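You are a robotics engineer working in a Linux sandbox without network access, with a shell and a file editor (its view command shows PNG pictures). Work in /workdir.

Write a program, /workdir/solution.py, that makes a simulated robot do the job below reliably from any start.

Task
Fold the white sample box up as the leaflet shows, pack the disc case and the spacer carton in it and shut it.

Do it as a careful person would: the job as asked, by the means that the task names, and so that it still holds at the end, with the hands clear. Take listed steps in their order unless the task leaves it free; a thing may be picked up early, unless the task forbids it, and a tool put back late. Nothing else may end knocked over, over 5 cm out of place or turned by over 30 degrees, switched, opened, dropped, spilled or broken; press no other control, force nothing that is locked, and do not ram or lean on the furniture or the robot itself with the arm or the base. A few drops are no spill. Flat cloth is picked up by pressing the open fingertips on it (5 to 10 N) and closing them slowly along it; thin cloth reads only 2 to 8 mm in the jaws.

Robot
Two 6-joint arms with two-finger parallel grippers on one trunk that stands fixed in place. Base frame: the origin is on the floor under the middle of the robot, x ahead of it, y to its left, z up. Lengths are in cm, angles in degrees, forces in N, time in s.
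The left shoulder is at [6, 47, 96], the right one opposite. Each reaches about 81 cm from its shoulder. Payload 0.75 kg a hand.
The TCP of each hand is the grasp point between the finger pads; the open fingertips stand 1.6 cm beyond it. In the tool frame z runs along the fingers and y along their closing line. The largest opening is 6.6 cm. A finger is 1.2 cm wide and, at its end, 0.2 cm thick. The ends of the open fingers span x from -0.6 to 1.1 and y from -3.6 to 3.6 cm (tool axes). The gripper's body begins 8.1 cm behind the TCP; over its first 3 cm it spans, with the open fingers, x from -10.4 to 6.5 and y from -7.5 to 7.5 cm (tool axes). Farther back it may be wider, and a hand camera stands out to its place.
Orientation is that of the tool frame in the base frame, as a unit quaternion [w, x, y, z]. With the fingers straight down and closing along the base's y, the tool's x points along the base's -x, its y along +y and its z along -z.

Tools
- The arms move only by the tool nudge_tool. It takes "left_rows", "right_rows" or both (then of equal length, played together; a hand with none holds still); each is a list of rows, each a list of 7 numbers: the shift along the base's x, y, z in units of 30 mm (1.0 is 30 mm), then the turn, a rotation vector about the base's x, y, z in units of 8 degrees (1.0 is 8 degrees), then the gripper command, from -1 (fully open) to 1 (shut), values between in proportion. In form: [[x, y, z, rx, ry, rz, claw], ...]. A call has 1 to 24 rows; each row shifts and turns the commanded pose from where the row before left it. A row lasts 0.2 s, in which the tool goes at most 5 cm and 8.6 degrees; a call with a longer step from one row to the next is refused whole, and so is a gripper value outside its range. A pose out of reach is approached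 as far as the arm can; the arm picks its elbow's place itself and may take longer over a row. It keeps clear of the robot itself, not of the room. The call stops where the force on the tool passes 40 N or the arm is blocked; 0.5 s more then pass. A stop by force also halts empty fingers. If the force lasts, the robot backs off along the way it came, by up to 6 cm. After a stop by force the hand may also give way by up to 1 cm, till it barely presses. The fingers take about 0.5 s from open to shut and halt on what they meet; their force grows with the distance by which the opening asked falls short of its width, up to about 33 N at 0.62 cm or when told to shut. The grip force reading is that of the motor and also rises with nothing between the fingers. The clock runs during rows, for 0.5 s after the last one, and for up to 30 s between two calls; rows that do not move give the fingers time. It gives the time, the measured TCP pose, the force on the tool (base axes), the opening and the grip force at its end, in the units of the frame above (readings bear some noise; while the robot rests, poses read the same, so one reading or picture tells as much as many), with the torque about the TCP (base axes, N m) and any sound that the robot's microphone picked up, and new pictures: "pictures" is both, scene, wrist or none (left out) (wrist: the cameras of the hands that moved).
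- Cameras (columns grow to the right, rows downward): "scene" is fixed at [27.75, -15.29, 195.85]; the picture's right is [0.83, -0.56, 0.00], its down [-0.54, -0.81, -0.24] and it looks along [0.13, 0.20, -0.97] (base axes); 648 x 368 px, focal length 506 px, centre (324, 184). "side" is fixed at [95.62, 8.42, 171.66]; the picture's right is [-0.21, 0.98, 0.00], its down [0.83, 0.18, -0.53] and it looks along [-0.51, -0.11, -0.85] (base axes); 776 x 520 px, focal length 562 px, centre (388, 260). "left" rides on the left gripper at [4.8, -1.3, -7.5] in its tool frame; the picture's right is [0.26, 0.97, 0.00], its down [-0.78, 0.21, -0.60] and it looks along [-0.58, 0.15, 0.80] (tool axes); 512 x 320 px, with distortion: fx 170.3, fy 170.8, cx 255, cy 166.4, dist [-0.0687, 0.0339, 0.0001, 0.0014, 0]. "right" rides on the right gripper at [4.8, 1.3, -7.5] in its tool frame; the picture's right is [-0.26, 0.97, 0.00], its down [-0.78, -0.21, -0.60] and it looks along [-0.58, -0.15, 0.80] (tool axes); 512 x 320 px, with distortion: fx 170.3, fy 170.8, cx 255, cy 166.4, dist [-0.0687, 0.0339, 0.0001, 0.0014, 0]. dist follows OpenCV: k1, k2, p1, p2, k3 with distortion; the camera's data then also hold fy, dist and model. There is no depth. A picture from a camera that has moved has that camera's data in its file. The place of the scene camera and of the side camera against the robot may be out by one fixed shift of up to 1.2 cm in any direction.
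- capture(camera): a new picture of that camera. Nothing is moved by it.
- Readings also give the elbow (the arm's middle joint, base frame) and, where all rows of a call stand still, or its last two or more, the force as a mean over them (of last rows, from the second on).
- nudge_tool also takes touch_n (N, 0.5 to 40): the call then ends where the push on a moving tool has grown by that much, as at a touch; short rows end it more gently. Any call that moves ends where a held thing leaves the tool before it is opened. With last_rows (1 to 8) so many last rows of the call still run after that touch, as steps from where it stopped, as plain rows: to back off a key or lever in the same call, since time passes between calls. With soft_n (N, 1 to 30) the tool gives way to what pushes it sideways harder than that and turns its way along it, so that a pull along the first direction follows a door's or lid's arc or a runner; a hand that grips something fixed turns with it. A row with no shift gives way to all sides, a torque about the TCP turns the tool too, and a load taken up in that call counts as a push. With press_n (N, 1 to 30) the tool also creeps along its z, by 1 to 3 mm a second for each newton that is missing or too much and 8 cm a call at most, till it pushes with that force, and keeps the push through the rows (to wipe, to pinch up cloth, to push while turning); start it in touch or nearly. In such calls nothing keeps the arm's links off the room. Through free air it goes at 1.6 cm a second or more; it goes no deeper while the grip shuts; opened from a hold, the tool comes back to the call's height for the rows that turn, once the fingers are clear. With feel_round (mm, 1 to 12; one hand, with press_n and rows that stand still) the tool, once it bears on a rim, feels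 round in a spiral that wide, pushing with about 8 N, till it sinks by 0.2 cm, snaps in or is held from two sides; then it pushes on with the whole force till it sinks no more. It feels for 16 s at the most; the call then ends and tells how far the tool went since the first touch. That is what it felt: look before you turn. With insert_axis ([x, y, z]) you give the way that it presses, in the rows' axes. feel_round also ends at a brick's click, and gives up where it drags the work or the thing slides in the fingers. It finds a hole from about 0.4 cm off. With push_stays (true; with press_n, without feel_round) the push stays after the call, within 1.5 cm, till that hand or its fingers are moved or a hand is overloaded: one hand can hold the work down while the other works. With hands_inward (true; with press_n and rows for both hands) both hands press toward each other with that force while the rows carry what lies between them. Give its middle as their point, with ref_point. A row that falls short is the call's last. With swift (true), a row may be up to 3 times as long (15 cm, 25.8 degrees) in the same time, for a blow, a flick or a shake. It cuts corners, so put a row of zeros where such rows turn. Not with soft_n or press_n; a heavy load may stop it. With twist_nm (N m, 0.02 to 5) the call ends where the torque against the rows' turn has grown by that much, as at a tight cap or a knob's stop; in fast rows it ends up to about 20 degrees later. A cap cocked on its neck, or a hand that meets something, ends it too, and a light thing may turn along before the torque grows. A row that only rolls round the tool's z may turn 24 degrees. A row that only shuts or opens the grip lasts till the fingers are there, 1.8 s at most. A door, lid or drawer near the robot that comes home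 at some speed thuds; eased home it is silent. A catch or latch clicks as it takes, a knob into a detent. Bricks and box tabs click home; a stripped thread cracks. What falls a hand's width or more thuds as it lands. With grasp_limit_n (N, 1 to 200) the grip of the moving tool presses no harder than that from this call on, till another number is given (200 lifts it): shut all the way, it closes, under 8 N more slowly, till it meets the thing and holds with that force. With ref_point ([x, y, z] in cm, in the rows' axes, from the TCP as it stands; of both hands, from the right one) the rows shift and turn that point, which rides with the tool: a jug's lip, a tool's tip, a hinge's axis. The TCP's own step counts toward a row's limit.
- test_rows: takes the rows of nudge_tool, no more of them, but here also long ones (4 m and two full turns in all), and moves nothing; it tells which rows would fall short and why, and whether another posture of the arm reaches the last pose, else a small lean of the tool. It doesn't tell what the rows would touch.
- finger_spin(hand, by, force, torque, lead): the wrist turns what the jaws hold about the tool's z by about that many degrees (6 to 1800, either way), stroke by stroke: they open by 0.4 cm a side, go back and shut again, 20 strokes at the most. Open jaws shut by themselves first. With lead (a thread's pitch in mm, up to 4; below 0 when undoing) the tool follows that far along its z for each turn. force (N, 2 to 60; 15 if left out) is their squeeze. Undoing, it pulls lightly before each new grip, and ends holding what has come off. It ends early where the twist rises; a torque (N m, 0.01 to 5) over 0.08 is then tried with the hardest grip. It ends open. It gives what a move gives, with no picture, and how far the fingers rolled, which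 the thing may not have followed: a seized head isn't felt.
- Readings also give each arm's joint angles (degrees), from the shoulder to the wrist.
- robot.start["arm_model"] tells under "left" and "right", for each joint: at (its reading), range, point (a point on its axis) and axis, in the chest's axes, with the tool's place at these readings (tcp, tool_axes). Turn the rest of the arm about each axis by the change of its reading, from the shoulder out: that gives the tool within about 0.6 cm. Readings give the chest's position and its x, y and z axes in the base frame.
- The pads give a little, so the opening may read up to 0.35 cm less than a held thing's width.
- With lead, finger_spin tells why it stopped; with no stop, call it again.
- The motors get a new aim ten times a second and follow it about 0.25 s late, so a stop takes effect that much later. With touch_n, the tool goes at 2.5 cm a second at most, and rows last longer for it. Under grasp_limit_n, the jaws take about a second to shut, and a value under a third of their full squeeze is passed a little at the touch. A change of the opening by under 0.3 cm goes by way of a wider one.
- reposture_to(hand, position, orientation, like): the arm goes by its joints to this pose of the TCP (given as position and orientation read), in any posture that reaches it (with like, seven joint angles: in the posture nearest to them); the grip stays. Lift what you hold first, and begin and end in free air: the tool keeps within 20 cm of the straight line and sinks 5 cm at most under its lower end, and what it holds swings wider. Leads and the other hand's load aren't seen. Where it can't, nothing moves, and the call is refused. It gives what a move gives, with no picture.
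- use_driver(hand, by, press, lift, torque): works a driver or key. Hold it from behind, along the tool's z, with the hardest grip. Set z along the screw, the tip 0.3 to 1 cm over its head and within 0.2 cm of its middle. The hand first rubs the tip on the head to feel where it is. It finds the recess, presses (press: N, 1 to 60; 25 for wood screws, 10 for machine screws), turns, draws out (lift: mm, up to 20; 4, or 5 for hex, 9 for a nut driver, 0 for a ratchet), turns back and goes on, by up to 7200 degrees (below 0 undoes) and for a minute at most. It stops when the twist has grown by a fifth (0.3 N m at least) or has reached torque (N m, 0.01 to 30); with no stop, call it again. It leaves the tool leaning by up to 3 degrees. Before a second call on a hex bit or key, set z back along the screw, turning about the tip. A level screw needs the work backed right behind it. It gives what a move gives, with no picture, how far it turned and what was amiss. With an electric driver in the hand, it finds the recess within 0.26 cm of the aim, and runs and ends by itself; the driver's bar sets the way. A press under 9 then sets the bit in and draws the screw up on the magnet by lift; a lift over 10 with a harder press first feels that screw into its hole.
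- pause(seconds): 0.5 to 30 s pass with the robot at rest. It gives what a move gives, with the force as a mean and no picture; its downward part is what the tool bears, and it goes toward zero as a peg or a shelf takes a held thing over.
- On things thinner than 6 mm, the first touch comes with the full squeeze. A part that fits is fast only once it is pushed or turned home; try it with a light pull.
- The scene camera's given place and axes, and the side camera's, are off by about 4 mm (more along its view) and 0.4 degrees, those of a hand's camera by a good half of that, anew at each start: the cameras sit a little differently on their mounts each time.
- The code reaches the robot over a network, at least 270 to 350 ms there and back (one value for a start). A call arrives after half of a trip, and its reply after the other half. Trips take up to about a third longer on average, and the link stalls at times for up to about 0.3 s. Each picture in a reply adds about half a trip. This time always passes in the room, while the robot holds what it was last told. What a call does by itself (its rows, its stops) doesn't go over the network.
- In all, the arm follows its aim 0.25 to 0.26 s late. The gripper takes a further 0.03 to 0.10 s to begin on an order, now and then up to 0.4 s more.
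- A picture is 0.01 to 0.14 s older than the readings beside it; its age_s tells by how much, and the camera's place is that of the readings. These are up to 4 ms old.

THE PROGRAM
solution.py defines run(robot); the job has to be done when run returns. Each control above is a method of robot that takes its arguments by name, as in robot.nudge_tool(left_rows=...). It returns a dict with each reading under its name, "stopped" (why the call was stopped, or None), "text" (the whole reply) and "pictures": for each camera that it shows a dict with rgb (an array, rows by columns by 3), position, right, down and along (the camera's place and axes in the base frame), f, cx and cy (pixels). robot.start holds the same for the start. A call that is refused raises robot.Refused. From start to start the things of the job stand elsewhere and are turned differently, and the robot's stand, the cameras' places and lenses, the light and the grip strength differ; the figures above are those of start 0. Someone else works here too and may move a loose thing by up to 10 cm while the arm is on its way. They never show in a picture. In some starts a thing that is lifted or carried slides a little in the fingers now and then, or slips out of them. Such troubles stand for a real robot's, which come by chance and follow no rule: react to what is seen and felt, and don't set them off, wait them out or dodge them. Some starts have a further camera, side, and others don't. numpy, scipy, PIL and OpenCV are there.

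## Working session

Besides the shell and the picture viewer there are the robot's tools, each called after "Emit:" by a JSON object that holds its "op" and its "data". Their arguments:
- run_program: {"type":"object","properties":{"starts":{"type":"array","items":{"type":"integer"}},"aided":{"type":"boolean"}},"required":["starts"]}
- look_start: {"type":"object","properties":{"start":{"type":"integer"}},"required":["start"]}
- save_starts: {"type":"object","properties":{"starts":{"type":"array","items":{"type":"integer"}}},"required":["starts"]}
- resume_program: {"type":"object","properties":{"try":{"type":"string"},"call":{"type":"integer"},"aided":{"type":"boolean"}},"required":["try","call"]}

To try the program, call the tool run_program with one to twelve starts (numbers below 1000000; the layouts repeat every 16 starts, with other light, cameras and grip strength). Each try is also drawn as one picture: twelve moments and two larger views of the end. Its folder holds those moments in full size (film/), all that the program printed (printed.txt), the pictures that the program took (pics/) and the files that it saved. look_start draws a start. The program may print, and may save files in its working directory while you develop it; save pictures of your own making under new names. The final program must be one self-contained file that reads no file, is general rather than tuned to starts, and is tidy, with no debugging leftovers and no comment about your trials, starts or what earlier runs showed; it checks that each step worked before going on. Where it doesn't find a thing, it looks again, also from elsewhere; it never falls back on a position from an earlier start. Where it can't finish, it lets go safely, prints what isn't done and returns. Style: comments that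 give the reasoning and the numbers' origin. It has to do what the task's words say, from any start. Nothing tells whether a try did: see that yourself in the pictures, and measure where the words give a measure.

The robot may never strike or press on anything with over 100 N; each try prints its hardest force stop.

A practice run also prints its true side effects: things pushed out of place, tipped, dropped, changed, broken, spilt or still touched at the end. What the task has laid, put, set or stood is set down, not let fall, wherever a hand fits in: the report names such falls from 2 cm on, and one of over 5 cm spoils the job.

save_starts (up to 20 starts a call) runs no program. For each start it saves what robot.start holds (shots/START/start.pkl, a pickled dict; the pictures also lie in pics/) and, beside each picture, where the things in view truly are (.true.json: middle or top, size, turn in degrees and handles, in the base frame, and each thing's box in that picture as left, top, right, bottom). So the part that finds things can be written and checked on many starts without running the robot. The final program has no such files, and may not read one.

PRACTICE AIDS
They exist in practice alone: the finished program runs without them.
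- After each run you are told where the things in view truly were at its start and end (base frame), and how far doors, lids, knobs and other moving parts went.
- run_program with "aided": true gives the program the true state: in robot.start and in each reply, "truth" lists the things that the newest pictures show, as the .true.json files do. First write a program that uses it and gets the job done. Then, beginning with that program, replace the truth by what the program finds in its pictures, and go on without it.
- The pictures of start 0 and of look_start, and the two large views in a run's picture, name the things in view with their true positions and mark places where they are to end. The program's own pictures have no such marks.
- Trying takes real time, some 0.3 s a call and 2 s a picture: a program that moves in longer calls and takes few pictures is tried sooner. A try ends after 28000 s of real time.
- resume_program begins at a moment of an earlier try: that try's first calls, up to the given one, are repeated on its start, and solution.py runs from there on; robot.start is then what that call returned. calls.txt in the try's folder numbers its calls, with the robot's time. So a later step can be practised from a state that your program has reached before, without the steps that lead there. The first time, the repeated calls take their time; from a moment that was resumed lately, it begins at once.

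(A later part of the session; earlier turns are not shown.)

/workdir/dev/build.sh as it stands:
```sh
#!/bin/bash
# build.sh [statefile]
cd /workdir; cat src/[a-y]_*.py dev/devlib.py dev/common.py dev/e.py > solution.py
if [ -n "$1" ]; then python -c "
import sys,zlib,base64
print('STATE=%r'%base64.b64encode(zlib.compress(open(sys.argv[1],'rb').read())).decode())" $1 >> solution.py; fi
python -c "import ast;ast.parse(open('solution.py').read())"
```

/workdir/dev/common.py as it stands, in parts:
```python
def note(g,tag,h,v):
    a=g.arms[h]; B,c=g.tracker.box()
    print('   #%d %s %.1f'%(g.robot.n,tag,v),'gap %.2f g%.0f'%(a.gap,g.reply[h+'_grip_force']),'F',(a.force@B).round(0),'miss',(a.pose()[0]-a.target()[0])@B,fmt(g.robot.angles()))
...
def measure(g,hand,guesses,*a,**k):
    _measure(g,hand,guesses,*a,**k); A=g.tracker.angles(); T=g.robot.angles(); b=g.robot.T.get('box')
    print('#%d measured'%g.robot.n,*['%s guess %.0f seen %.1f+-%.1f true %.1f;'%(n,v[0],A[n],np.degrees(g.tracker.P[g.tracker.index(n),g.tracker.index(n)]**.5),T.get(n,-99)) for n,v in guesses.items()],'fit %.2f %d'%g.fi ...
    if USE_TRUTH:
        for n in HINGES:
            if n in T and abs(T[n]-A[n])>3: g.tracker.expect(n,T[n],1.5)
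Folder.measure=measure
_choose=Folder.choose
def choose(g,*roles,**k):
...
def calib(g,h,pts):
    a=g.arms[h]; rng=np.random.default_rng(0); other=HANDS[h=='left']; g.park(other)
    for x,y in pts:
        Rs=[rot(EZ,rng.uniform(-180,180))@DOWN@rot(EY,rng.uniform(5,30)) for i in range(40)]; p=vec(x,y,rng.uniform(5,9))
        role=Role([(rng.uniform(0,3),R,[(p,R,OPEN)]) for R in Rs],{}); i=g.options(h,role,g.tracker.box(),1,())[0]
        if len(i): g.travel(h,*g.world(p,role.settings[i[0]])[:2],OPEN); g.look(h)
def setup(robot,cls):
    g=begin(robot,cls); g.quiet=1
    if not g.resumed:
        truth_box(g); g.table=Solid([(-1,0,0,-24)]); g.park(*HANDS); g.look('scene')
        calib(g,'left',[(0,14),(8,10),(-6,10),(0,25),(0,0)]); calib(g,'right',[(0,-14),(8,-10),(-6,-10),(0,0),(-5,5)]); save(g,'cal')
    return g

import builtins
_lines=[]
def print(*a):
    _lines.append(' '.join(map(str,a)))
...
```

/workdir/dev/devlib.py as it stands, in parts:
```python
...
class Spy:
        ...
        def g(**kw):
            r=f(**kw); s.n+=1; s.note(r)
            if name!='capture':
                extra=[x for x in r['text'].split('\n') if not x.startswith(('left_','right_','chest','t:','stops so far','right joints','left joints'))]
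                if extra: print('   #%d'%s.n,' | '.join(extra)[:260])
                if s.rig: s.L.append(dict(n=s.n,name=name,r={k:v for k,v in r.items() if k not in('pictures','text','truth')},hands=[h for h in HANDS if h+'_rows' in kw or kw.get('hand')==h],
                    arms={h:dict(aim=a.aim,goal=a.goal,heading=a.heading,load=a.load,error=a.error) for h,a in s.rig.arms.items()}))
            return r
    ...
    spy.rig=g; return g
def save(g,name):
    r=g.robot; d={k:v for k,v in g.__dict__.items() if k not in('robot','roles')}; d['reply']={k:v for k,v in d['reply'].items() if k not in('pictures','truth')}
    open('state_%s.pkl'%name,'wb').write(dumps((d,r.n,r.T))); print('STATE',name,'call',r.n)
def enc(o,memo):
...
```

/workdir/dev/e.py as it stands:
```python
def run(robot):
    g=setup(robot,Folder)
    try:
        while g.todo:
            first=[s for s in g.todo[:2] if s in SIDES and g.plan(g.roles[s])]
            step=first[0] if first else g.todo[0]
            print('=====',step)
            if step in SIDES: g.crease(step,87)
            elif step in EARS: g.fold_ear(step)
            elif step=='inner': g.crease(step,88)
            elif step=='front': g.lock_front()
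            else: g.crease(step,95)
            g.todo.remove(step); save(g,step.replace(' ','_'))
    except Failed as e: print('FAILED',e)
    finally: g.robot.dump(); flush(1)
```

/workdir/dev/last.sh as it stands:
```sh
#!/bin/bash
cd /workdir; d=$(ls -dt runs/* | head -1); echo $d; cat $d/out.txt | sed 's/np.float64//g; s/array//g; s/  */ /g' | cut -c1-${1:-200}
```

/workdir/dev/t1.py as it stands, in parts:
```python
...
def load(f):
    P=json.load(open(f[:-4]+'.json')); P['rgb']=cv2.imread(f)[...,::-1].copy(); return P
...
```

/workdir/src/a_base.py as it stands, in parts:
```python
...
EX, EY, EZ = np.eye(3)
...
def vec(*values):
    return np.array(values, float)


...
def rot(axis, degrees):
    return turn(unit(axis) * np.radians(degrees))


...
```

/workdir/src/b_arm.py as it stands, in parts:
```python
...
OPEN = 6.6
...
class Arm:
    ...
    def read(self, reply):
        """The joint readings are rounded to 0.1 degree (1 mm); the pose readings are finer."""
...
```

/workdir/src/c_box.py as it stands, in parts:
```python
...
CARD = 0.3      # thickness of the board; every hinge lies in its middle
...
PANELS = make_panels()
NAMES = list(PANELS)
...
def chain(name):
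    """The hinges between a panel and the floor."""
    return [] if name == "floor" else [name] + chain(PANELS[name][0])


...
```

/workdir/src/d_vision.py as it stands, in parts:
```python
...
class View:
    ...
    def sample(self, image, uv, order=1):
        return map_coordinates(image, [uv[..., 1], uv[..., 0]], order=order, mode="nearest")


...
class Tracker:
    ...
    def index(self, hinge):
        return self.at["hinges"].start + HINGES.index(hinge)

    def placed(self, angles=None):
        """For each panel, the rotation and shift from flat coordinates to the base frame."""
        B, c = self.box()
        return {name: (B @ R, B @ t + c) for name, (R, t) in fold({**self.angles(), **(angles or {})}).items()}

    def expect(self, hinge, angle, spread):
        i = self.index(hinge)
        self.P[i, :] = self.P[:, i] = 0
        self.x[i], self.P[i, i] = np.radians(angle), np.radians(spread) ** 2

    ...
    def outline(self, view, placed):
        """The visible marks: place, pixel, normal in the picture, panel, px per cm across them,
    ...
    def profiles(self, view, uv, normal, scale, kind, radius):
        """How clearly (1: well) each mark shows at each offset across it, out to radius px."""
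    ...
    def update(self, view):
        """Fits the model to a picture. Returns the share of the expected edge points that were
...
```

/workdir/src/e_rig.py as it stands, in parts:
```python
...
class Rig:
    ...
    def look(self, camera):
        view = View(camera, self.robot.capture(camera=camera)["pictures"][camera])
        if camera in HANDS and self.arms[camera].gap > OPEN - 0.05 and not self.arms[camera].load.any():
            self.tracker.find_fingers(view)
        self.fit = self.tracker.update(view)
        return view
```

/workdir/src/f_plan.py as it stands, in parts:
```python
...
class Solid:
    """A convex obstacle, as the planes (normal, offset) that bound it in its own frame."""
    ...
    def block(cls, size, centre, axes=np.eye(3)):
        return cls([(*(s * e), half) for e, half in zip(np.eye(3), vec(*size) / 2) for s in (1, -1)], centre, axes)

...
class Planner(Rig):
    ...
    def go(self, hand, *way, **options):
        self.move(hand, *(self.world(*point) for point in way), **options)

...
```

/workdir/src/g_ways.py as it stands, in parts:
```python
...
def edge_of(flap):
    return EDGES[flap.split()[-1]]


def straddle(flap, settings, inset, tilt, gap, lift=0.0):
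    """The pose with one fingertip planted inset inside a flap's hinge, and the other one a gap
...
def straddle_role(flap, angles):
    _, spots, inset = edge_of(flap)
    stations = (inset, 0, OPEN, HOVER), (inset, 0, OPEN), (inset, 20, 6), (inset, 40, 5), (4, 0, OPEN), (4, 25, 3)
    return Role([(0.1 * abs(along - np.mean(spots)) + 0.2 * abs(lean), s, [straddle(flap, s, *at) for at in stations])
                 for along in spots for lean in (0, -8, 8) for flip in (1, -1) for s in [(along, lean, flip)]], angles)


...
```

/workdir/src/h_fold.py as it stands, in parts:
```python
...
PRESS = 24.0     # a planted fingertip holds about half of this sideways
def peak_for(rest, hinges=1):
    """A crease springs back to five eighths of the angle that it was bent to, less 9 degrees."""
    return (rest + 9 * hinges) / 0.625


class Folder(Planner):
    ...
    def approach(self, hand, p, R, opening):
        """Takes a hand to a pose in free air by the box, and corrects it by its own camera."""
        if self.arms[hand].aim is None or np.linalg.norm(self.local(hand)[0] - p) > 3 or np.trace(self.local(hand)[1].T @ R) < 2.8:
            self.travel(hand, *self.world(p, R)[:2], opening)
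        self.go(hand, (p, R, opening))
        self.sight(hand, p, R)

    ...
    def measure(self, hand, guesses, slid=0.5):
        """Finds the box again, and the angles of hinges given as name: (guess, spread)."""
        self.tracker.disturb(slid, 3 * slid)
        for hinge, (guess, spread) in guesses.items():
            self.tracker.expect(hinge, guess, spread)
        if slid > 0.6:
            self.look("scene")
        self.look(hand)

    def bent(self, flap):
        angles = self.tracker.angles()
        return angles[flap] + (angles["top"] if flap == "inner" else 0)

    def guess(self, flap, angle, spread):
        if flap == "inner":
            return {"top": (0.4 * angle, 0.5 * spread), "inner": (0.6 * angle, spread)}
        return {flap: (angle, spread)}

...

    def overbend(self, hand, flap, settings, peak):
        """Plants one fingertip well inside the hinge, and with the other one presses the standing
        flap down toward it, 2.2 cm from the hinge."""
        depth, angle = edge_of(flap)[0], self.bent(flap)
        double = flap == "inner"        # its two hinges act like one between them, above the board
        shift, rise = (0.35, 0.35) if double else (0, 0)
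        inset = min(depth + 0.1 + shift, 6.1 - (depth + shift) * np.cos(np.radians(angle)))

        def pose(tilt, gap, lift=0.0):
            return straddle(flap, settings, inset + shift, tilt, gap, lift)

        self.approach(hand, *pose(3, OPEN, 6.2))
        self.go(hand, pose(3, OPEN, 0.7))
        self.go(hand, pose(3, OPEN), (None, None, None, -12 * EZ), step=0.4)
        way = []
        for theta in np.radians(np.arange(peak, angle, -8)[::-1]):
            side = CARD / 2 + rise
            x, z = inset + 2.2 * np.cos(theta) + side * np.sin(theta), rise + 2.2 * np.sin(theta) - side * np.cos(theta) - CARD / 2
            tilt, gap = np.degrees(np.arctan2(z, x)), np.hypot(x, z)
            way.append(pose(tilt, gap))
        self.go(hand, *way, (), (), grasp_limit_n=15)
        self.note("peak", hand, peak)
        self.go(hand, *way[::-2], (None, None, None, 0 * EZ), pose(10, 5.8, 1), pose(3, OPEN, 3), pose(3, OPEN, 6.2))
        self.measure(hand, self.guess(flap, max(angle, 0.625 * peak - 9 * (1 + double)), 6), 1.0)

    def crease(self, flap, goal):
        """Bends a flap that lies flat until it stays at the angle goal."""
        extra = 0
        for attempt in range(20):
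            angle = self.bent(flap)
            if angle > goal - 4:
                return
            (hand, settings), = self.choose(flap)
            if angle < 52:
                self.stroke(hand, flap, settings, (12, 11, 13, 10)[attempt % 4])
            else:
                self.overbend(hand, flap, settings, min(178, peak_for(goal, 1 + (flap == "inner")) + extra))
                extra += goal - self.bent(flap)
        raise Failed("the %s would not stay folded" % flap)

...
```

View /workdir/runs/039_start5/film.png

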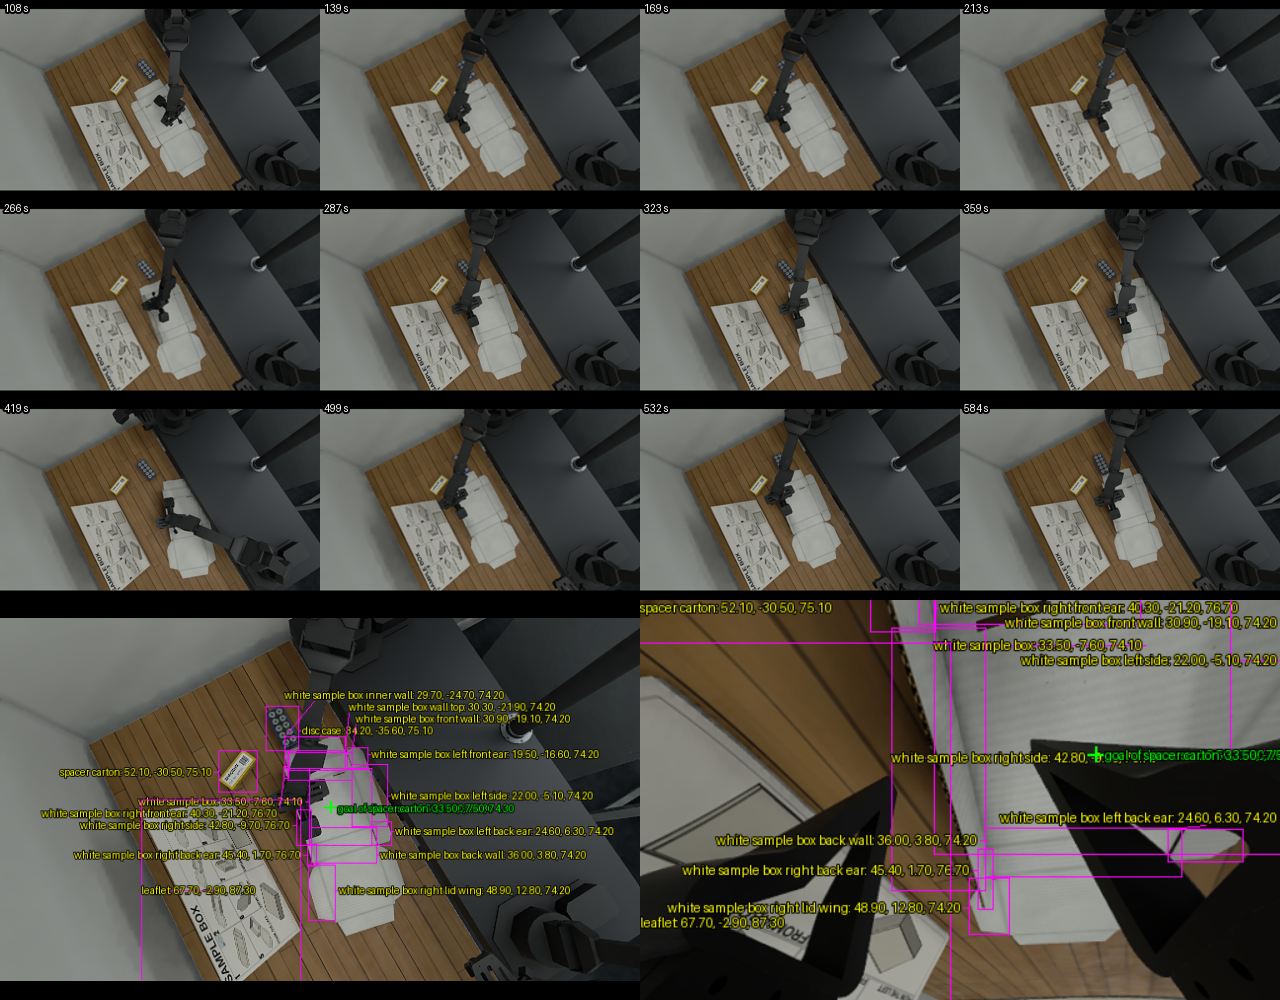

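```bash
cd /workdir; python - <<'E'
s=open('src/h_fold.py').read()
a=s.index("    def overbend("); b=s.index("    def crease(")
new='''    def overbend(self, hand, flap, settings, peak):
        """Plants one fingertip as far inside the hinge as the jaws allow, and with the other one
        presses the standing flap down toward it. The lever is two thirds of that inset, which
        keeps the hand's tilt under 42 degrees."""
        depth, angle = edge_of(flap)[0], self.bent(flap)
        double = flap == "inner"        # its two hinges act like one between them, above the board
        shift, rise = (0.35, 0.35) if double else (0, 0)
        inset = min(5.0 if double else 5.6, 6.1 - (depth + shift) * np.cos(np.radians(angle)))
        lever, inward = 0.67 * inset - CARD / 2 - rise, -PANELS[flap][2]
        if inset < depth - 0.3:         # the flap's edge would meet the planted finger
            peak = min(peak, 145)

        def pose(tilt, gap, lift=0.0):
            return straddle(flap, settings, inset + shift, tilt, gap, lift)

        self.approach(hand, *pose(3, OPEN, 6.2))
        self.go(hand, pose(3, OPEN, 0.7))
        self.go(hand, pose(3, OPEN), (None, None, None, -PRESS * EZ), step=0.4)
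        way = []
        for theta in np.radians(np.arange(peak, angle, -6)[::-1]):
            side = CARD / 2 + rise
            x, z = inset + lever * np.cos(theta) + side * np.sin(theta), rise + lever * np.sin(theta) - side * np.cos(theta) - CARD / 2
            help_ = 4 * np.sin(theta) * np.clip((np.degrees(theta) - angle) / 40, 0, 1)
            way.append((*pose(np.degrees(np.arctan2(z, x)), np.hypot(x, z)), help_ * inward - (PRESS + 2) * EZ))
        for i in range(len(way) % 3 or 3, len(way) + 1, 3):
            self.go(hand, *way[max(0, i - 3):i], grasp_limit_n=200)
            self.note("over", hand, peak - 6 * (len(way) - i))
        self.go(hand, *way[::-2], (None, None, None, 0 * EZ), pose(20, 6.2, 1), pose(3, OPEN, 3), pose(3, OPEN, 6.2))
        self.measure(hand, self.guess(flap, max(angle, 0.625 * peak - 9 * (1 + double)), 6), 1.0)

'''
s=s[:a]+new+s[b:]
s=s.replace("        for attempt in range(20):","        for attempt in range(12):")
s=s.replace('''                self.overbend(hand, flap, settings, min(178, peak_for(goal, 1 + (flap == "inner")) + extra))
                extra += goal - self.bent(flap)''','''                self.overbend(hand, flap, settings, min(178, peak_for(goal, 1 + (flap == "inner")) + extra))
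                extra += min(4, goal - self.bent(flap))''')
open('src/h_fold.py','w').write(s)
s=open('src/g_ways.py').read()
s=s.replace("(4, 0, OPEN), (4, 25, 3)","(5.5, 0, OPEN), (5.5, 42, 4), (4, 42, 3)")
open('src/g_ways.py','w').write(s)
s=open('dev/common.py').read()
s=s.replace("            if n in T and abs(T[n]-A[n])>3: g.tracker.expect(n,T[n],1.5)\n","            if n in T and abs(T[n]-A[n])>3: g.tracker.expect(n,T[n],1.5)\n    save(g,str(g.robot.n),True)\n")
s=s.replace("        calib(g,'left'","        truth_things(g)\n        calib(g,'left'").replace("    return g\n\nimport","    truth_things(g); return g\n\nimport")
s=s.replace("def setup(","""def truth_things(g):
    for n,size in (('disc case',(12.8,5.4,2.3)),('spacer carton',(11.5,5,2.2)),('leaflet',(42,19.3,26.5))):
        t=g.robot.T.get(n)
        if t: g.solids[n]=Solid.block(size,vec(*t['centre']),rot(EZ,t['yaw']))
def setup(""")
open('dev/common.py','w').write(s)
s=open('dev/devlib.py').read()
s=s.replace("def save(g,name):","def save(g,name,quiet=False):").replace("; print('STATE',name,'call',r.n)","; quiet or print('STATE',name,'call',r.n)")
open('dev/devlib.py','w').write(s)
E
python -c "
import json;d=json.load(open('shots/5/pics/000_scene.true.json'));print([x for x in (d if isinstance(d,list) else d['things']) if x['name'] in ('disc case','leaflet','spacer carton')])" 2>&1 | cut -c1-900; dev/build.sh runs/030_start5/state_cal.pkl
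```

```text
[{'name': 'disc case', 'centre': [33.4, -30.8, 75.1], 'size': [12.8, 5.4, 2.3], 'yaw': -81.0, 'tilt': 0, 'foot_top_z': [74.0, 76.3], 'box': [276, 101, 317, 145]}, {'name': 'spacer carton', 'centre': [51.9, -30.3, 75.1], 'size': [11.5, 5.0, 2.2], 'yaw': -156.0, 'tilt': 0, 'foot_top_z': [74.0, 76.2], 'box': [222, 134, 261, 175]}]
```

```bash
cd /workdir; cat src/d_vision.py
```

```text
# ---------------------------------------------------------------- seeing

class View:
    """One picture with its camera's data; R and p are the camera's axes and place."""

    def __init__(self, name, picture):
        self.name = name
        self.rgb = np.asarray(picture["rgb"], np.float32)
        self.given = np.array([picture[k] for k in ("right", "down", "along")], float).T, vec(*picture["position"])
        self.R, self.p = self.given
        self.focal = vec(picture["f"], picture.get("fy", picture["f"]))
        self.centre = vec(picture["cx"], picture["cy"])
        self.dist = picture.get("dist", np.zeros(5))
        # Blue sets white board off best against brown wood. The robot is nearly black.
        blue = cv2.GaussianBlur(self.rgb[..., 2], (0, 0), 0.7)
        self.white = np.percentile(blue, 95)
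        self.blue = blue
        smooth = cv2.GaussianBlur(self.rgb, (0, 0), 1)
        dark = smooth.max(2) + 1.5 * (smooth[..., 0] - smooth[..., 2]).clip(0) < 0.36 * self.white
        self.dark = cv2.dilate(dark.astype(np.uint8), np.ones((5, 5)))

    def pixels(self, points):
        local = (points - self.p) @ self.R
        x, y = (np.clip(local[..., i] / np.maximum(local[..., 2], 0.1), -3, 3) for i in (0, 1))
        k1, k2, p1, p2, k3 = self.dist
        r2 = x * x + y * y
        s = 1 + r2 * (k1 + r2 * (k2 + r2 * k3))
        bent = x * s + 2 * p1 * x * y + p2 * (r2 + 2 * x * x), y * s + p1 * (r2 + 2 * y * y) + 2 * p2 * x * y
        return np.stack(bent, -1) * self.focal + self.centre

    def shows(self, uv, margin=3):
        return (uv > margin).all(-1) & (uv < vec(*self.rgb.shape[1::-1]) - 1 - margin).all(-1)

    def sample(self, image, uv, order=1):
        return map_coordinates(image, [uv[..., 1], uv[..., 0]], order=order, mode="nearest")


def make_finger_outline():
    """Points on the open fingers' outline near their tips, as the hand's camera sees it: place
    (from the point between the tips), direction of the edge, and a point inside that finger."""
    rows = []
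    for s in (1, -1):
        for start, way in (((0.48, 3.54, 0), (0.44, 0.78, -2)), ((0.48, 3.3, 0), (-0.8, 0, 0)),
                           ((-0.48, 3.3, 0), (-0.87, 0.22, -2.5))):
            start, way = vec(*start) * [1, s, 1], vec(*way) * [1, s, 1]
            rows += [(start + k * way, unit(way), vec(0, 3.7 * s, -1)) for k in np.linspace(0.2, 1, 7)]
    return np.array(rows).transpose(1, 0, 2)


FINGER_OUTLINE = make_finger_outline()


class Tracker:
    """A Kalman filter over the box, its hinges, the arms' joint errors and the cameras' mounts.

    It is fed with the distances between the edges of the modelled box and those in a picture.
    """

    STEP = 0.5      # px between the samples across an edge

    def __init__(self, arms):
        self.arms = arms
        degree = np.radians(1)
        self.play = vec(0.15, 0.15, 0.2, 0.5, 0.5, 0.6) * degree
        spreads = {"box": vec(1, 1, 0.3, 3 * degree), "hinges": np.full(len(HINGES), 0.2 * degree)}
        for hand in HANDS:
            spreads[hand + " zero"] = vec(1.5, 1, 1.5, 3.5, 3, 3) * degree
            spreads[hand + " play"] = self.play
            spreads[hand] = np.r_[[0.25] * 3, [0.2 * degree] * 3]
        for camera in ("scene", "side"):
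            spreads[camera] = np.r_[[0.7] * 3, [0.3 * degree] * 3]
        ends = np.cumsum([len(s) for s in spreads.values()])
        self.at = {name: slice(end - len(s), end) for (name, s), end in zip(spreads.items(), ends)}
        self.P = np.diag(np.concatenate(list(spreads.values())) ** 2)
        self.x = np.zeros(len(self.P))
        self.x[2] = TABLE
        self.seen_at = {hand: arms[hand].q.copy() for hand in HANDS}
        self.rng = np.random.default_rng(0)

    # -- what is believed

    def box(self):
        """Axes and origin of the box frame."""
        return turn(EZ * self.x[3]), self.x[:3].copy()

    def angles(self):
        return dict(zip(HINGES, np.degrees(self.x[self.at["hinges"]])))

    def index(self, hinge):
        return self.at["hinges"].start + HINGES.index(hinge)

    def placed(self, angles=None):
        """For each panel, the rotation and shift from flat coordinates to the base frame."""
        B, c = self.box()
        return {name: (B @ R, B @ t + c) for name, (R, t) in fold({**self.angles(), **(angles or {})}).items()}

    def expect(self, hinge, angle, spread):
        i = self.index(hinge)
        self.P[i, :] = self.P[:, i] = 0
        self.x[i], self.P[i, i] = np.radians(angle), np.radians(spread) ** 2

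    def put(self, B, c):
        self.x[:2], self.x[3] = c[:2], np.arctan2(B[1, 0], B[0, 0])

    def disturb(self, shift, spin):
        """The box may have slid by about this much."""
        self.P[[0, 1, 3], [0, 1, 3]] += vec(shift, shift, np.radians(spin)) ** 2

    def age(self, hand, least=0.0):
        """The play in the joints is taken up anew as an arm moves or is loaded."""
        q, part = self.arms[hand].q, self.at[hand + " play"]
        keep = np.exp(-np.degrees(np.linalg.norm(q - self.seen_at[hand])) / 60 - least)
        self.seen_at[hand] = q.copy()
        self.x[part] *= keep
        self.P[part, :] *= keep
        self.P[:, part] *= keep
        self.P[part, part] += np.diag(self.play ** 2 * (1 - keep ** 2))
        self.publish()

    def publish(self):
        for hand in HANDS:
            self.arms[hand].error = self.x[self.at[hand + " zero"]] + self.x[self.at[hand + " play"]]

    # -- measuring

    def aim(self, view):
        """Puts the view's camera where it is believed to be.

        Returns the twists (turn, shift at the origin) by which each state moves the camera.
        """
        twists = np.zeros((len(self.x), 6))
        R, p = view.given
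        if view.name in HANDS:
            arm = self.arms[view.name]
            p0, R0 = arm.links(arm.q)[:2]
            p1, R1, axes, points = arm.links(arm.q + arm.error)
            R, p = R1 @ R0.T @ R, p1 + R1 @ R0.T @ (p - p0)
            for part in (" zero", " play"):
                twists[self.at[view.name + part]] = np.hstack([axes, cross(points, axes)])
        mount = self.x[self.at[view.name]]
        view.R, view.p = R @ turn(mount[3:]), p + R @ mount[:3]
        twists[self.at[view.name]] = np.block([[np.zeros((3, 3)), R.T], [R.T, cross(view.p, R.T)]])
        return twists

    def outline(self, view, placed):
        """The visible marks: place, pixel, normal in the picture, panel, px per cm across them,
        and their kind (0: an edge before the table, 1: before another panel, 2: a dark line)."""
        X, R = marks(placed)
        out, up = np.einsum("nij,nj->ni", R, MARK_NORMAL), R[:, :, 2]
        # The cut faces are brown, so the white ends at the rim of the face turned to the camera.
        facing = ((view.p - X) * up).sum(1)
        X = X + up * (CARD / 2 * np.sign(facing))[:, None]
        uv = view.pixels(X)
        tangent = view.pixels(X + 0.05 * cross(up, out)) - uv
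        normal = tangent[:, ::-1] * [1, -1] / (np.linalg.norm(tangent, axis=1)[:, None] + 1e-9)
        scale = ((view.pixels(X + 0.05 * out) - uv) * normal).sum(1) / 0.05
        normal, scale = normal * np.sign(scale)[:, None], np.abs(scale)
        line, distance = MARK_CREASE >= 0, np.linalg.norm(X - view.p, axis=1)
        flat = np.r_[True, np.abs(self.x[self.at["hinges"]]) < 0.1][MARK_CREASE]
        keep = np.flatnonzero(view.shows(uv) & ((X - view.p) @ view.R[:, 2] > 2) & (scale > 0.7)
                              & (np.abs(facing) > 0.1 * distance) & (~line | flat & (facing > 0) & (scale > 3.5)))
        margin = out[keep] * np.minimum(2.5 / scale[keep], 1.5)[:, None]
        within, beside = ((first_hit(placed, view.p, X[keep] + s * margin)[1] - 1) * distance[keep] for s in (-0.6, 1))
        free = (within > -0.3) & (beside > np.where(line[keep], -0.3, 0.6))
        keep, kind = keep[free], np.where(line[keep], 2, np.isfinite(beside))[free]
        return X[keep], uv[keep], normal[keep], MARK_PANEL[keep], scale[keep], kind

    def gradients(self, view, twists, placed, X, uv, normal, panel):
        """How far each state moves each point across its edge, in px."""
        g = np.stack([((view.pixels(X + 0.01 * e) - uv) * normal).sum(1) / 0.01 for e in np.eye(3)], 1)
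        lever = np.hstack([cross(X, g), g])
        J = -lever @ twists.T
        J[:, :3] += g
        J[:, 3] += lever @ np.r_[EZ, cross(self.x[:3], EZ)]
        for name in HINGES:
            _, hinge, out, _ = PANELS[name]
            R, t = placed[name]
            axis = R @ cross(out, EZ)
            moved = np.isin(panel, [i for i, other in enumerate(NAMES) if name in chain(other)])
            J[:, self.index(name)] = moved * (lever @ np.r_[axis, cross(R @ hinge + t, axis)])
        return J

    def profiles(self, view, uv, normal, scale, kind, radius):
        """How clearly (1: well) each mark shows at each offset across it, out to radius px."""
        offsets = np.arange(-radius - 6, radius + 6.1, self.STEP)
        grid = uv[:, None] + normal[:, None] * offsets[:, None]
        along = normal[:, None, ::-1] * [1, -1]
        shade = sum(view.sample(view.blue, grid + k * along) for k in (-1.5, 0, 1.5)) / 3
        level = cv2.dilate(shade, np.ones((1, 13))) + 0.1 * view.white
        slope = -np.gradient(shade, self.STEP, axis=1) / level
        # Against wood the board is brighter by half or more; against board only shading differs.
        strength = np.where(kind[:, None] == 0, np.maximum(slope, 0) / 0.09, np.abs(slope) / 0.04)
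        for i in np.flatnonzero(kind == 2):     # a crease is 0.5 cm wide and about a tenth darker
            width = np.clip(0.17 * scale[i], 1, 3) / self.STEP
            strength[i] = np.maximum(gaussian_filter1d(shade[i], width, order=2), 0) * width ** 2 / level[i] / 0.02
        dark = (view.sample(view.dark, grid, 0) > 0) & (kind[:, None] < 2)
        strength[dark | ~view.shows(grid, 1)] = 0
        return offsets[12:-12], strength[:, 12:-12]

    def search(self, J, offsets, strength, root, prior):
        """The shift of the state, within its uncertainty, that lays most points on edges."""
        U, size, Vt = np.linalg.svd(J @ root, full_matrices=False)
        n = max(1, min(8, int((size > 0.5 * len(J) ** 0.5).sum())))
        moves, best = U[:, :n] * size[:n], np.zeros(n)
        rows = np.arange(len(J))
        for scale in (1.3, 0.6, 0.3, 0.15):
            blur = max(1.0, 0.22 * scale * size[0] / len(J) ** 0.5) / self.STEP
            field = cv2.dilate(np.minimum(strength, 1), np.ones((1, int(blur) | 1)))
            field = cv2.GaussianBlur(field, (2 * int(2 * blur) + 1, 1), blur)
            tries = best + scale * self.rng.standard_normal((1200, n))
            tries[0] = best
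            at = np.rint((tries @ moves.T - offsets[0]) / self.STEP).astype(int).clip(0, len(offsets) - 1)
            score = field[rows, at].sum(1) - 0.3 * ((tries + Vt[:n] @ prior) ** 2).sum(1)
            best = tries[score.argmax()]
        return Vt[:n].T @ best

    def find_fingers(self, view):
        """Tells where a hand's camera sits, from the outline of the open fingers in its picture."""
        arm, part = self.arms[view.name], self.at[view.name]
        if np.trace(self.P[part, part][:3, :3]) < 0.07 ** 2:
            return
        self.aim(view)
        p, R = arm.pose()
        X, along, core = (a @ R.T for a in FINGER_OUTLINE)
        X, shift = X + p, np.zeros(3)
        image = cv2.GaussianBlur(view.rgb.max(2), (0, 0), 0.6)
        for radius in (10, 7, 4, 2.5, 2):
            uv = view.pixels(X - view.R @ shift)
            normal = (view.pixels(X - view.R @ shift + 0.05 * along) - uv)[:, ::-1] * [1, -1]
            normal *= (np.sign(((uv - view.pixels(core + p - view.R @ shift)) * normal).sum(1))
                       / np.linalg.norm(normal, axis=1))[:, None]
            offsets = np.arange(-radius, radius + 0.1, 0.25)
            slope = np.gradient(view.sample(image, uv[:, None] + normal[:, None] * offsets[:, None], 3), axis=1)
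            miss, found = offsets[slope.argmax(1)], slope.max(1) > 0.02 * view.white
            J = np.stack([((view.pixels(X - view.R @ (shift + 0.01 * e)) - uv) * normal).sum(1) / 0.01 for e in np.eye(3)], 1)
            step = np.zeros(3)
            for _ in range(4):
                weight = found / (1 + ((miss - J @ step) / (radius / 5)) ** 2)
                H = J.T @ (J * weight[:, None]) + 4 * np.eye(3)
                step = np.linalg.solve(H, J.T @ (weight * miss))
            shift += step
        if (found & (np.abs(miss - J @ step) < 0.7)).mean() > 0.8:
            rows = np.eye(len(self.x))[part][:3]
            gain = self.P @ rows.T @ np.linalg.inv(rows @ self.P @ rows.T + np.linalg.inv(H) + 0.02 ** 2 * np.eye(3))
            self.x += gain @ shift
            self.P -= gain @ rows @ self.P
            self.publish()

    def update(self, view):
        """Fits the model to a picture. Returns the share of the expected edge points that were
        found, and their number; a fit that finds too few changes nothing."""
        if view.name in HANDS:
            self.age(view.name, 0.15)
        start = self.x.copy()
        values, vectors = np.linalg.eigh(self.P)
        root = vectors * np.sqrt(np.maximum(values, 0))
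        z = np.zeros(len(start))        # the change of the state, in standard deviations
        for radius in (None, None, 6, 4, 3, 2.5):
            twists, placed = self.aim(view), self.placed()
            X, uv, normal, panel, scale, kind = self.outline(view, placed)
            if len(X) < 15:
                found = np.zeros(0, bool)
                break
            J = self.gradients(view, twists, placed, X, uv, normal, panel)
            A = J @ root
            if radius is None:
                spread = np.linalg.norm(A, axis=1).mean()
                if spread > 1.2:
                    offsets, strength = self.profiles(view, uv, normal, scale, kind, int(min(70, 4 * spread + 4)))
                    z = z + self.search(J, offsets, strength, root, z)
            else:
                offsets, strength = self.profiles(view, uv, normal, scale, kind, radius)
                rows = np.arange(len(X))
                peak = (strength * np.exp(-0.5 * (offsets / radius) ** 2)).argmax(1).clip(1, len(offsets) - 2)
                for _ in range(2):
                    peak = (peak - 1 + strength[rows[:, None], peak[:, None] + [-1, 0, 1]].argmax(1)).clip(1, len(offsets) - 2)
                a, b, c = (strength[rows, peak + k] for k in (-1, 0, 1))
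                found = (b > 0.35) & (b >= a) & (b >= c) & (a > 0) & (c > 0)
                miss = offsets[peak] + self.STEP * 0.5 * (a - c) / np.minimum(a - 2 * b + c, -1e-9) * found
                step = np.zeros(len(z))
                for _ in range(5):
                    # Neighbouring points share their errors, so each counts as 1 px uncertain.
                    weight = found * np.minimum(b, 1) * np.where(kind == 0, 1, 0.4) / (1 + ((miss - A @ step) / (radius / 4)) ** 2)
                    H = A.T @ (A * weight[:, None]) + np.eye(len(z))
                    step = np.linalg.solve(H, A.T @ (weight * miss) - z)
                z = z + step
                found &= np.abs(miss - A @ step) < 1.2
            self.x = start + root @ z
            self.publish()
        clear = view.sample(view.dark, uv, 0) == 0
        share = found.sum() / max(1, clear.sum())
        self.last = uv, found, z
        if found.sum() < 20 or share < 0.45:
            self.x = start
            self.publish()
            self.aim(view)
            return 0.0, int(found.sum())
        self.P = root @ np.linalg.solve(H, root.T)
        self.aim(view)
        return share, int(found.sum())
```

Emit:
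{"op": "resume_program", "data": {"try": "runs/030_start5", "call": 36, "aided": true}}

```text
start 5: the program ran to its end; ended at 373 s after 129 calls; force stops 1, the hardest at 44 N; side effects: flatbox right side is still touched; picture: runs/040_start5/film.png
truly, at the start (base frame, cm): white sample box middle [38.2, -2.6, 74.1], turned -1.0 degrees; disc case middle [33.4, -30.8, 75.1], turned -81.0 degrees; white sample box inside top [38.2, -2.4, 74.3], turned -1.0 degrees; spacer carton middle [51.9, -30.3, 75.1], turned -156.0 degrees; white sample box inner wall middle [38.0, -20.0, 74.1], turned to -0.0 degrees (shut 90.0, open 0.0); white sample box wall top middle [38.0, -17.2, 74.1], turned to -0.0 degrees (shut 90.0, open 0.0); white sample box left back ear middle [26.6, 9.2, 74.1], turned to 0.0 degrees (shut 90.0, open 0.0); white sample box left side middle [26.5, -2.4, 74.1], turned to 0.0 degrees (shut 90.0, open 0.0); white sample box front wall middle [38.1, -14.3, 74.1], turned to -0.0 degrees (shut 90.0, open 0.0); white sample box back wall middle [38.3, 9.2, 74.1], turned to -0.0 degrees (shut 90.0, open 0.0); white sample box right front ear middle [49.8, -14.4, 74.1], turned to -0.0 degrees (shut 90.0, open 0.0); white sample box left lid wing middle [27.7, 20.8, 74.1], turned to 0.0 degrees (shut 90.0, open 0.0); white sample box left front ear middle [26.4, -14.2, 74.1], turned to -0.0 degrees (shut 90.0, open 0.0); white sample box lid middle [38.4, 20.4, 74.1], turned to 0.0 degrees (shut 90.0, open 0.0); white sample box right back ear middle [50.0, 9.0, 74.1], turned to 0.0 degrees (shut 90.0, open 0.0); white sample box right side middle [49.9, -2.7, 74.1], turned to 0.0 degrees (shut 90.0, open 0.0)
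truly, at the end (base frame, cm): white sample box middle [37.4, -2.1, 74.2], turned -12.0 degrees; disc case middle [33.4, -30.8, 75.1], turned -81.0 degrees; white sample box inside top [37.4, -1.9, 74.3], turned -12.0 degrees; spacer carton middle [51.9, -30.3, 75.1], turned -156.0 degrees; white sample box right front ear middle [42.8, -15.2, 76.4], turned to -3.6 degrees (shut 90.0, open 0.0); white sample box right side middle [45.0, -3.7, 76.3], turned to 122.2 degrees (shut 90.0, open 0.0); white sample box front wall middle [35.0, -13.5, 74.2], turned to 0.2 degrees (shut 90.0, open 0.0); white sample box wall top middle [34.4, -16.4, 74.2], turned to -0.0 degrees (shut 90.0, open 0.0); white sample box inner wall middle [33.8, -19.2, 74.2], turned to -0.0 degrees (shut 90.0, open 0.0); white sample box left front ear middle [23.5, -11.2, 74.2], turned to 0.1 degrees (shut 90.0, open 0.0); white sample box right back ear middle [47.6, 7.7, 76.4], turned to -3.6 degrees (shut 90.0, open 0.0); white sample box left side middle [25.9, 0.3, 74.2], turned to 0.0 degrees (shut 90.0, open 0.0); white sample box back wall middle [39.8, 9.4, 74.2], turned to -0.0 degrees (shut 90.0, open 0.0); white sample box left back ear middle [28.3, 11.8, 74.2], turned to 0.0 degrees (shut 90.0, open 0.0); leaflet middle [67.7, -2.9, 87.3], turned -91.0 degrees; white sample box lid middle [42.1, 20.4, 74.1], turned to 0.0 degrees (shut 90.0, open 0.0)
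truly, parts that move: white sample box inner wall turns from 90 (shut) to 0 (open) degrees: -0 at the start, -0 to -0 on the way, -0 at the end; white sample box wall top turns from 90 (shut) to 0 (open) degrees: -0 at the start, -0 to -0 on the way, -0 at the end; white sample box left back ear turns from 90 (shut) to 0 (open) degrees: 0 at the start, 0 to 0 on the way, 0 at the end; white sample box left side turns from 90 (shut) to 0 (open) degrees: 0 at the start, 0 to 0 on the way, 0 at the end; white sample box front wall turns from 90 (shut) to 0 (open) degrees: -0 at the start, -0 to 0.4 on the way, 0.2 at the end; white sample box back wall turns from 90 (shut) to 0 (open) degrees: -0 at the start, -0 to -0 on the way, -0 at the end; white sample box right front ear turns from 90 (shut) to 0 (open) degrees: -0 at the start, -16.8 to -0 on the way, -3.6 at the end; white sample box left lid wing turns from 90 (shut) to 0 (open) degrees: 0 at the start, 0 to 0 on the way, 0 at the end
FAILED the arm was stopped: stopped in row 4 (right hand): the force on the tool passed its limit at 44 N (the readings are from after the stop); the commanded pose is now the measured one
```

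```bash
cd /workdir; dev/last.sh 150 | grep -v chose | sed -n '24,140p'
```

```text
 #130 tilt 40.0 gap 4.55 g9 F [ 9. 6. 20.] miss [ 0.31 -0.64 -0.19] RS=59
#132 measured right side guess 32 seen 27.4+-1.1 true 27.4; fit 1.00 245 box off [-0.21 0.46] 1.6
 #142 shut 5.6 gap 4.30 g6 F [-2. -2. 27.] miss [-0.61 -0.05 0.03] RS=45
 #143 gap 3.1 gap 3.36 g4 F [ 5. 3. 23.] miss [ 0.15 -0.1 0.06] RS=59
 #144 gap 1.9 gap 2.00 g2 F [ 1. -2. 20.] miss [ 0.08 -0.11 0.05] RS=75
 #145 gap 1.2 gap 1.36 g2 F [ 4. 3. 24.] miss [ 0.09 -0.13 0.06] RS=82
 #147 tilt 16.5 gap 1.27 g1 F [ 3. 0. 24.] miss [-0.09 -0.19 0.05] RS=98
 #148 tilt 28.0 gap 1.20 g0 F [ 4. 3. 22.] miss [-0.09 -0.28 0.05] RS=109
 #149 tilt 40.0 gap 1.06 g0 F [ 6. 4. 27.] miss [-0.07 -0.33 0.01] RS=121
#153 measured right side guess 66 seen 63.8+-0.5 true 64.6; fit 0.95 214 box off [-0.13 0.64] 1.1
 #160 over 73.0 gap 4.97 g0 F [ 5. 0. 24.] miss [-0.1 -0.46 -0.09] RS=95
 #161 over 91.0 gap 4.32 g0 F [ 7. 2. 25.] miss [-0.12 -0.55 -0.09] RS=106
 #162 over 109.0 gap 3.63 g0 F [ 8. 3. 29.] miss [-0.11 -0.51 -0.08] RS=118
 #163 over 127.0 gap 3.33 g2 F [ 6. 3. 23.] miss [ 0.08 -0.54 0.1 ] RS=125
 #164 over 145.0 gap 2.46 g4 F [ 6. 1. 31.] miss [ 0.04 -0.57 0.09] RFE=-17 RBE=-17 RS=143
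 #165 stopped in row 4 (right hand): the force on the tool passed its limit at 44 N (the readings are from after the stop); the commanded pose is now 
FAILED the arm was stopped: stopped in row 4 (right hand): the force on the tool passed its limit at 44 N (the readings are from after the stop); the 
```

```bash
cd /workdir; python - <<'E'
s=open('src/h_fold.py').read()
s=s.replace('''            peak = min(peak, 145)''','''            peak = min(peak, 157)''')
s=s.replace('''        self.go(hand, pose(3, OPEN), (None, None, None, -PRESS * EZ), step=0.4)
        way = []''','''        self.go(hand, pose(3, OPEN), (None, None, None, -18 * EZ), step=0.4)
        way = []''')
s=s.replace("help_ = 4 * np.sin","help_ = 2 * np.sin").replace("help_ * inward - (PRESS + 2) * EZ","help_ * inward - 18 * EZ")
s=s.replace('''        for i in range(len(way) % 3 or 3, len(way) + 1, 3):
            self.go(hand, *way[max(0, i - 3):i], grasp_limit_n=200)
            self.note("over", hand, peak - 6 * (len(way) - i))
        self.go(hand, *way[::-2], (None, None, None, 0 * EZ), pose(20, 6.2, 1), pose(3, OPEN, 3), pose(3, OPEN, 6.2))
''','''        self.go(hand, *way, (), step=1, grasp_limit_n=200)
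        self.note("over", hand, peak)
        self.go(hand, *((*point[:3], -10 * EZ) for point in way[::-2]), (None, None, None, 0 * EZ), step=1)
        self.go(hand, pose(20, 6.2, 1), pose(3, OPEN, 3), pose(3, OPEN, 6.2), (pose(3, OPEN, 6.5)[0] + 3 * inward,))
''')
s=s.replace('''        if slid > 0.6:
            self.look("scene")
        self.look(hand)
''','''        if slid > 0.6:
            self.look("scene")
        view = self.look(hand)
        for hinge, (guess, spread) in guesses.items():
            self.tracker.scan(view, hinge, guess, spread)
''')
open('src/h_fold.py','w').write(s)
s=open('src/d_vision.py').read()
s+='''
    def support(self, view, hinge, angle):
        """How well the edges that a hinge carries show where they would be at this angle."""
        _, uv, normal, panel, scale, kind = self.outline(view, self.placed({hinge: angle}))
        part = np.isin(panel, [i for i, name in enumerate(NAMES) if hinge in chain(name)]) & (view.sample(view.dark, uv, 0) == 0)
        if not part.any():
            return 0.0
        offsets, strength = self.profiles(view, uv[part], normal[part], scale[part], kind[part], 3)
        return ((np.minimum(strength, 1) * np.exp(-0.5 * (offsets / 2.5) ** 2)).max(1) - 0.4).sum()

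    def scan(self, view, hinge, guess, spread):
        """A fit only finds edges near where they are expected. This tries a hinge's other angles."""
        now = self.angles()[hinge]
        angles = np.r_[now, np.arange(max(guess - 5 * spread, -20), min(guess + 5 * spread, 125), 1.5)]
        scores = np.array([self.support(view, hinge, a) for a in angles]) - 0.5 * ((angles - guess) / spread) ** 2
        self.scanned = angles, scores
        if scores.max() > scores[0] + 3 and abs(angles[scores.argmax()] - now) > 3:
            self.expect(hinge, angles[scores.argmax()], 2)
            self.update(view)
'''
open('src/d_vision.py','w').write(s)
E
ls runs/040_start5/state*; dev/build.sh runs/040_start5/state_153.pkl
```

```text
runs/040_start5/state_117.pkl
runs/040_start5/state_132.pkl
runs/040_start5/state_153.pkl
runs/040_start5/state_52.pkl
runs/040_start5/state_69.pkl
runs/040_start5/state_83.pkl
runs/040_start5/state_99.pkl
```

Emit:
{"op": "resume_program", "data": {"try": "runs/040_start5", "call": 153, "aided": true}}

```text
start 5: the program ran to its end; ended at 565 s after 97 calls; force stops 1, the hardest at 45 N; side effects: flatbox is still touched; flatbox left side is still touched; picture: runs/041_start5/film.png
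truly, at the start (base frame, cm): white sample box middle [38.2, -2.6, 74.1], turned -1.0 degrees; disc case middle [33.4, -30.8, 75.1], turned -81.0 degrees; white sample box inside top [38.2, -2.4, 74.3], turned -1.0 degrees; spacer carton middle [51.9, -30.3, 75.1], turned -156.0 degrees; white sample box inner wall middle [38.0, -20.0, 74.1], turned to -0.0 degrees (shut 90.0, open 0.0); white sample box wall top middle [38.0, -17.2, 74.1], turned to -0.0 degrees (shut 90.0, open 0.0); white sample box left back ear middle [26.6, 9.2, 74.1], turned to 0.0 degrees (shut 90.0, open 0.0); white sample box left side middle [26.5, -2.4, 74.1], turned to 0.0 degrees (shut 90.0, open 0.0); white sample box front wall middle [38.1, -14.3, 74.1], turned to -0.0 degrees (shut 90.0, open 0.0); white sample box back wall middle [38.3, 9.2, 74.1], turned to -0.0 degrees (shut 90.0, open 0.0); white sample box right front ear middle [49.8, -14.4, 74.1], turned to -0.0 degrees (shut 90.0, open 0.0); white sample box left lid wing middle [27.7, 20.8, 74.1], turned to 0.0 degrees (shut 90.0, open 0.0); white sample box left front ear middle [26.4, -14.2, 74.1], turned to -0.0 degrees (shut 90.0, open 0.0); white sample box lid middle [38.4, 20.4, 74.1], turned to 0.0 degrees (shut 90.0, open 0.0); white sample box right back ear middle [50.0, 9.0, 74.1], turned to 0.0 degrees (shut 90.0, open 0.0); white sample box right side middle [49.9, -2.7, 74.1], turned to 0.0 degrees (shut 90.0, open 0.0)
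truly, at the end (base frame, cm): white sample box middle [41.1, 10.2, 74.1], turned -13.0 degrees; disc case middle [33.4, -30.8, 75.1], turned -81.0 degrees; white sample box inside top [41.1, 10.3, 74.3], turned -13.0 degrees; spacer carton middle [51.9, -30.3, 75.1], turned -156.0 degrees; white sample box left back ear middle [34.1, 23.7, 76.6], turned to 0.1 degrees (shut 90.0, open 0.0); white sample box left side middle [31.5, 12.4, 76.6], turned to 75.3 degrees (shut 90.0, open 0.0); white sample box back wall middle [43.7, 21.6, 74.2], turned to 0.2 degrees (shut 90.0, open 0.0); white sample box left lid wing middle [35.8, 35.2, 74.2], turned to 0.0 degrees (shut 90.0, open 0.0); white sample box lid middle [46.2, 32.5, 74.2], turned to -0.3 degrees (shut 90.0, open 0.0); white sample box left front ear middle [28.9, 0.9, 76.6], turned to 0.3 degrees (shut 90.0, open 0.0); white sample box right back ear middle [53.2, 19.3, 76.6], turned to -6.8 degrees (shut 90.0, open 0.0); white sample box right side middle [50.2, 8.1, 76.7], turned to 84.0 degrees (shut 90.0, open 0.0); white sample box front wall middle [38.4, -1.3, 74.2], turned to 0.1 degrees (shut 90.0, open 0.0); white sample box wall top middle [37.8, -4.1, 74.2], turned to -0.1 degrees (shut 90.0, open 0.0); white sample box right lid wing middle [56.7, 30.4, 74.2], turned to 0.1 degrees (shut 90.0, open 0.0); white sample box inner wall middle [37.1, -6.8, 74.2], turned to -0.0 degrees (shut 90.0, open 0.0)
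truly, parts that move: white sample box inner wall turns from 90 (shut) to 0 (open) degrees: -0 at the start, -0 to -0 on the way, -0 at the end; white sample box wall top turns from 90 (shut) to 0 (open) degrees: -0 at the start, -0.1 to -0 on the way, -0.1 at the end; white sample box left back ear turns from 90 (shut) to 0 (open) degrees: 0 at the start, 0 to 0.1 on the way, 0.1 at the end; white sample box left side turns from 90 (shut) to 0 (open) degrees: 0 at the start, 0 to 76.4 on the way, 75.3 at the end; white sample box front wall turns from 90 (shut) to 0 (open) degrees: -0 at the start, -0 to 0.4 on the way, 0.1 at the end; white sample box back wall turns from 90 (shut) to 0 (open) degrees: -0 at the start, -0.4 to 0.4 on the way, 0.2 at the end; white sample box right front ear turns from 90 (shut) to 0 (open) degrees: -0 at the start, -23 to -0 on the way, -6.6 at the end; white sample box left lid wing turns from 90 (shut) to 0 (open) degrees: 0 at the start, 0 to 0 on the way, 0 at the end
FAILED the arm was stopped: stopped in row 6 (left hand): the force on the tool passed its limit at 45 N (the readings are from after the stop); the commanded pose is now the measured one
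```

```bash
cd /workdir; dev/last.sh 170 | grep -v 'chose\| tilt \| shut \| gap [0-9.]* gap' | head -100
```

```text
runs/041_start5
===== right side
 #160 over 153.6 gap 2.28 g6 F [ 4. 1. 20.] miss [ 0.16 -0.39 0.33] RFE=-10 RBE=-10 RS=141
#164 measured right side guess 87 seen 76.2+-0.8 true 76.9; fit 0.95 228 box off [-0.16 0.59] 0.7
 #171 over 157.6 gap 2.58 g6 F [ 4. -1. 23.] miss [ 0.4 -0.41 0.41] RFE=-17 RBE=-17 RS=144
#175 measured right side guess 90 seen 81.5+-0.7 true 82.3; fit 0.92 222 box off [-0.16 0.59] 0.3
 #182 over 161.6 gap 2.53 g6 F [ 2. -1. 23.] miss [ 0.61 -0.33 0.57] RFE=-23 RBE=-23 RS=147
#186 measured right side guess 92 seen 85.2+-0.7 true 86.0; fit 0.91 229 box off [-0.19 0.61] 1.0
STATE right_side call 186
===== left side
 #195 drawn 5.0 gap 0.18 g33 F [ 0. 1. -1.] miss [-0.08 -0.06 -0.13] RFE=-7 RBE=-7 RS=84
#198 measured right side guess 85 seen 85.8+-2.8 true 84.1; fit 0.99 140 box off [-0.26 0.66] 0.3
#214 measured left side guess 0 seen 1.8+-1.5 true 2.5; fit 1.00 178 box off [-0.31 0.54] 0.3
#229 measured left side guess 22 seen 21.7+-1.3 true 21.9; fit 1.04 163 box off [-0.43 0.59] 1.2
#241 measured left side guess 35 seen 33.1+-1.1 true 33.0; fit 1.05 164 box off [-0.43 0.54] 1.2
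 #250 stopped in row 6 (left hand): the force on the tool passed its limit at 45 N (the readings are from after the stop); the commanded pose is now the measured one
FAILED the arm was stopped: stopped in row 6 (left hand): the force on the tool passed its limit at 45 N (the readings are from after the stop); the commanded pose is now
```

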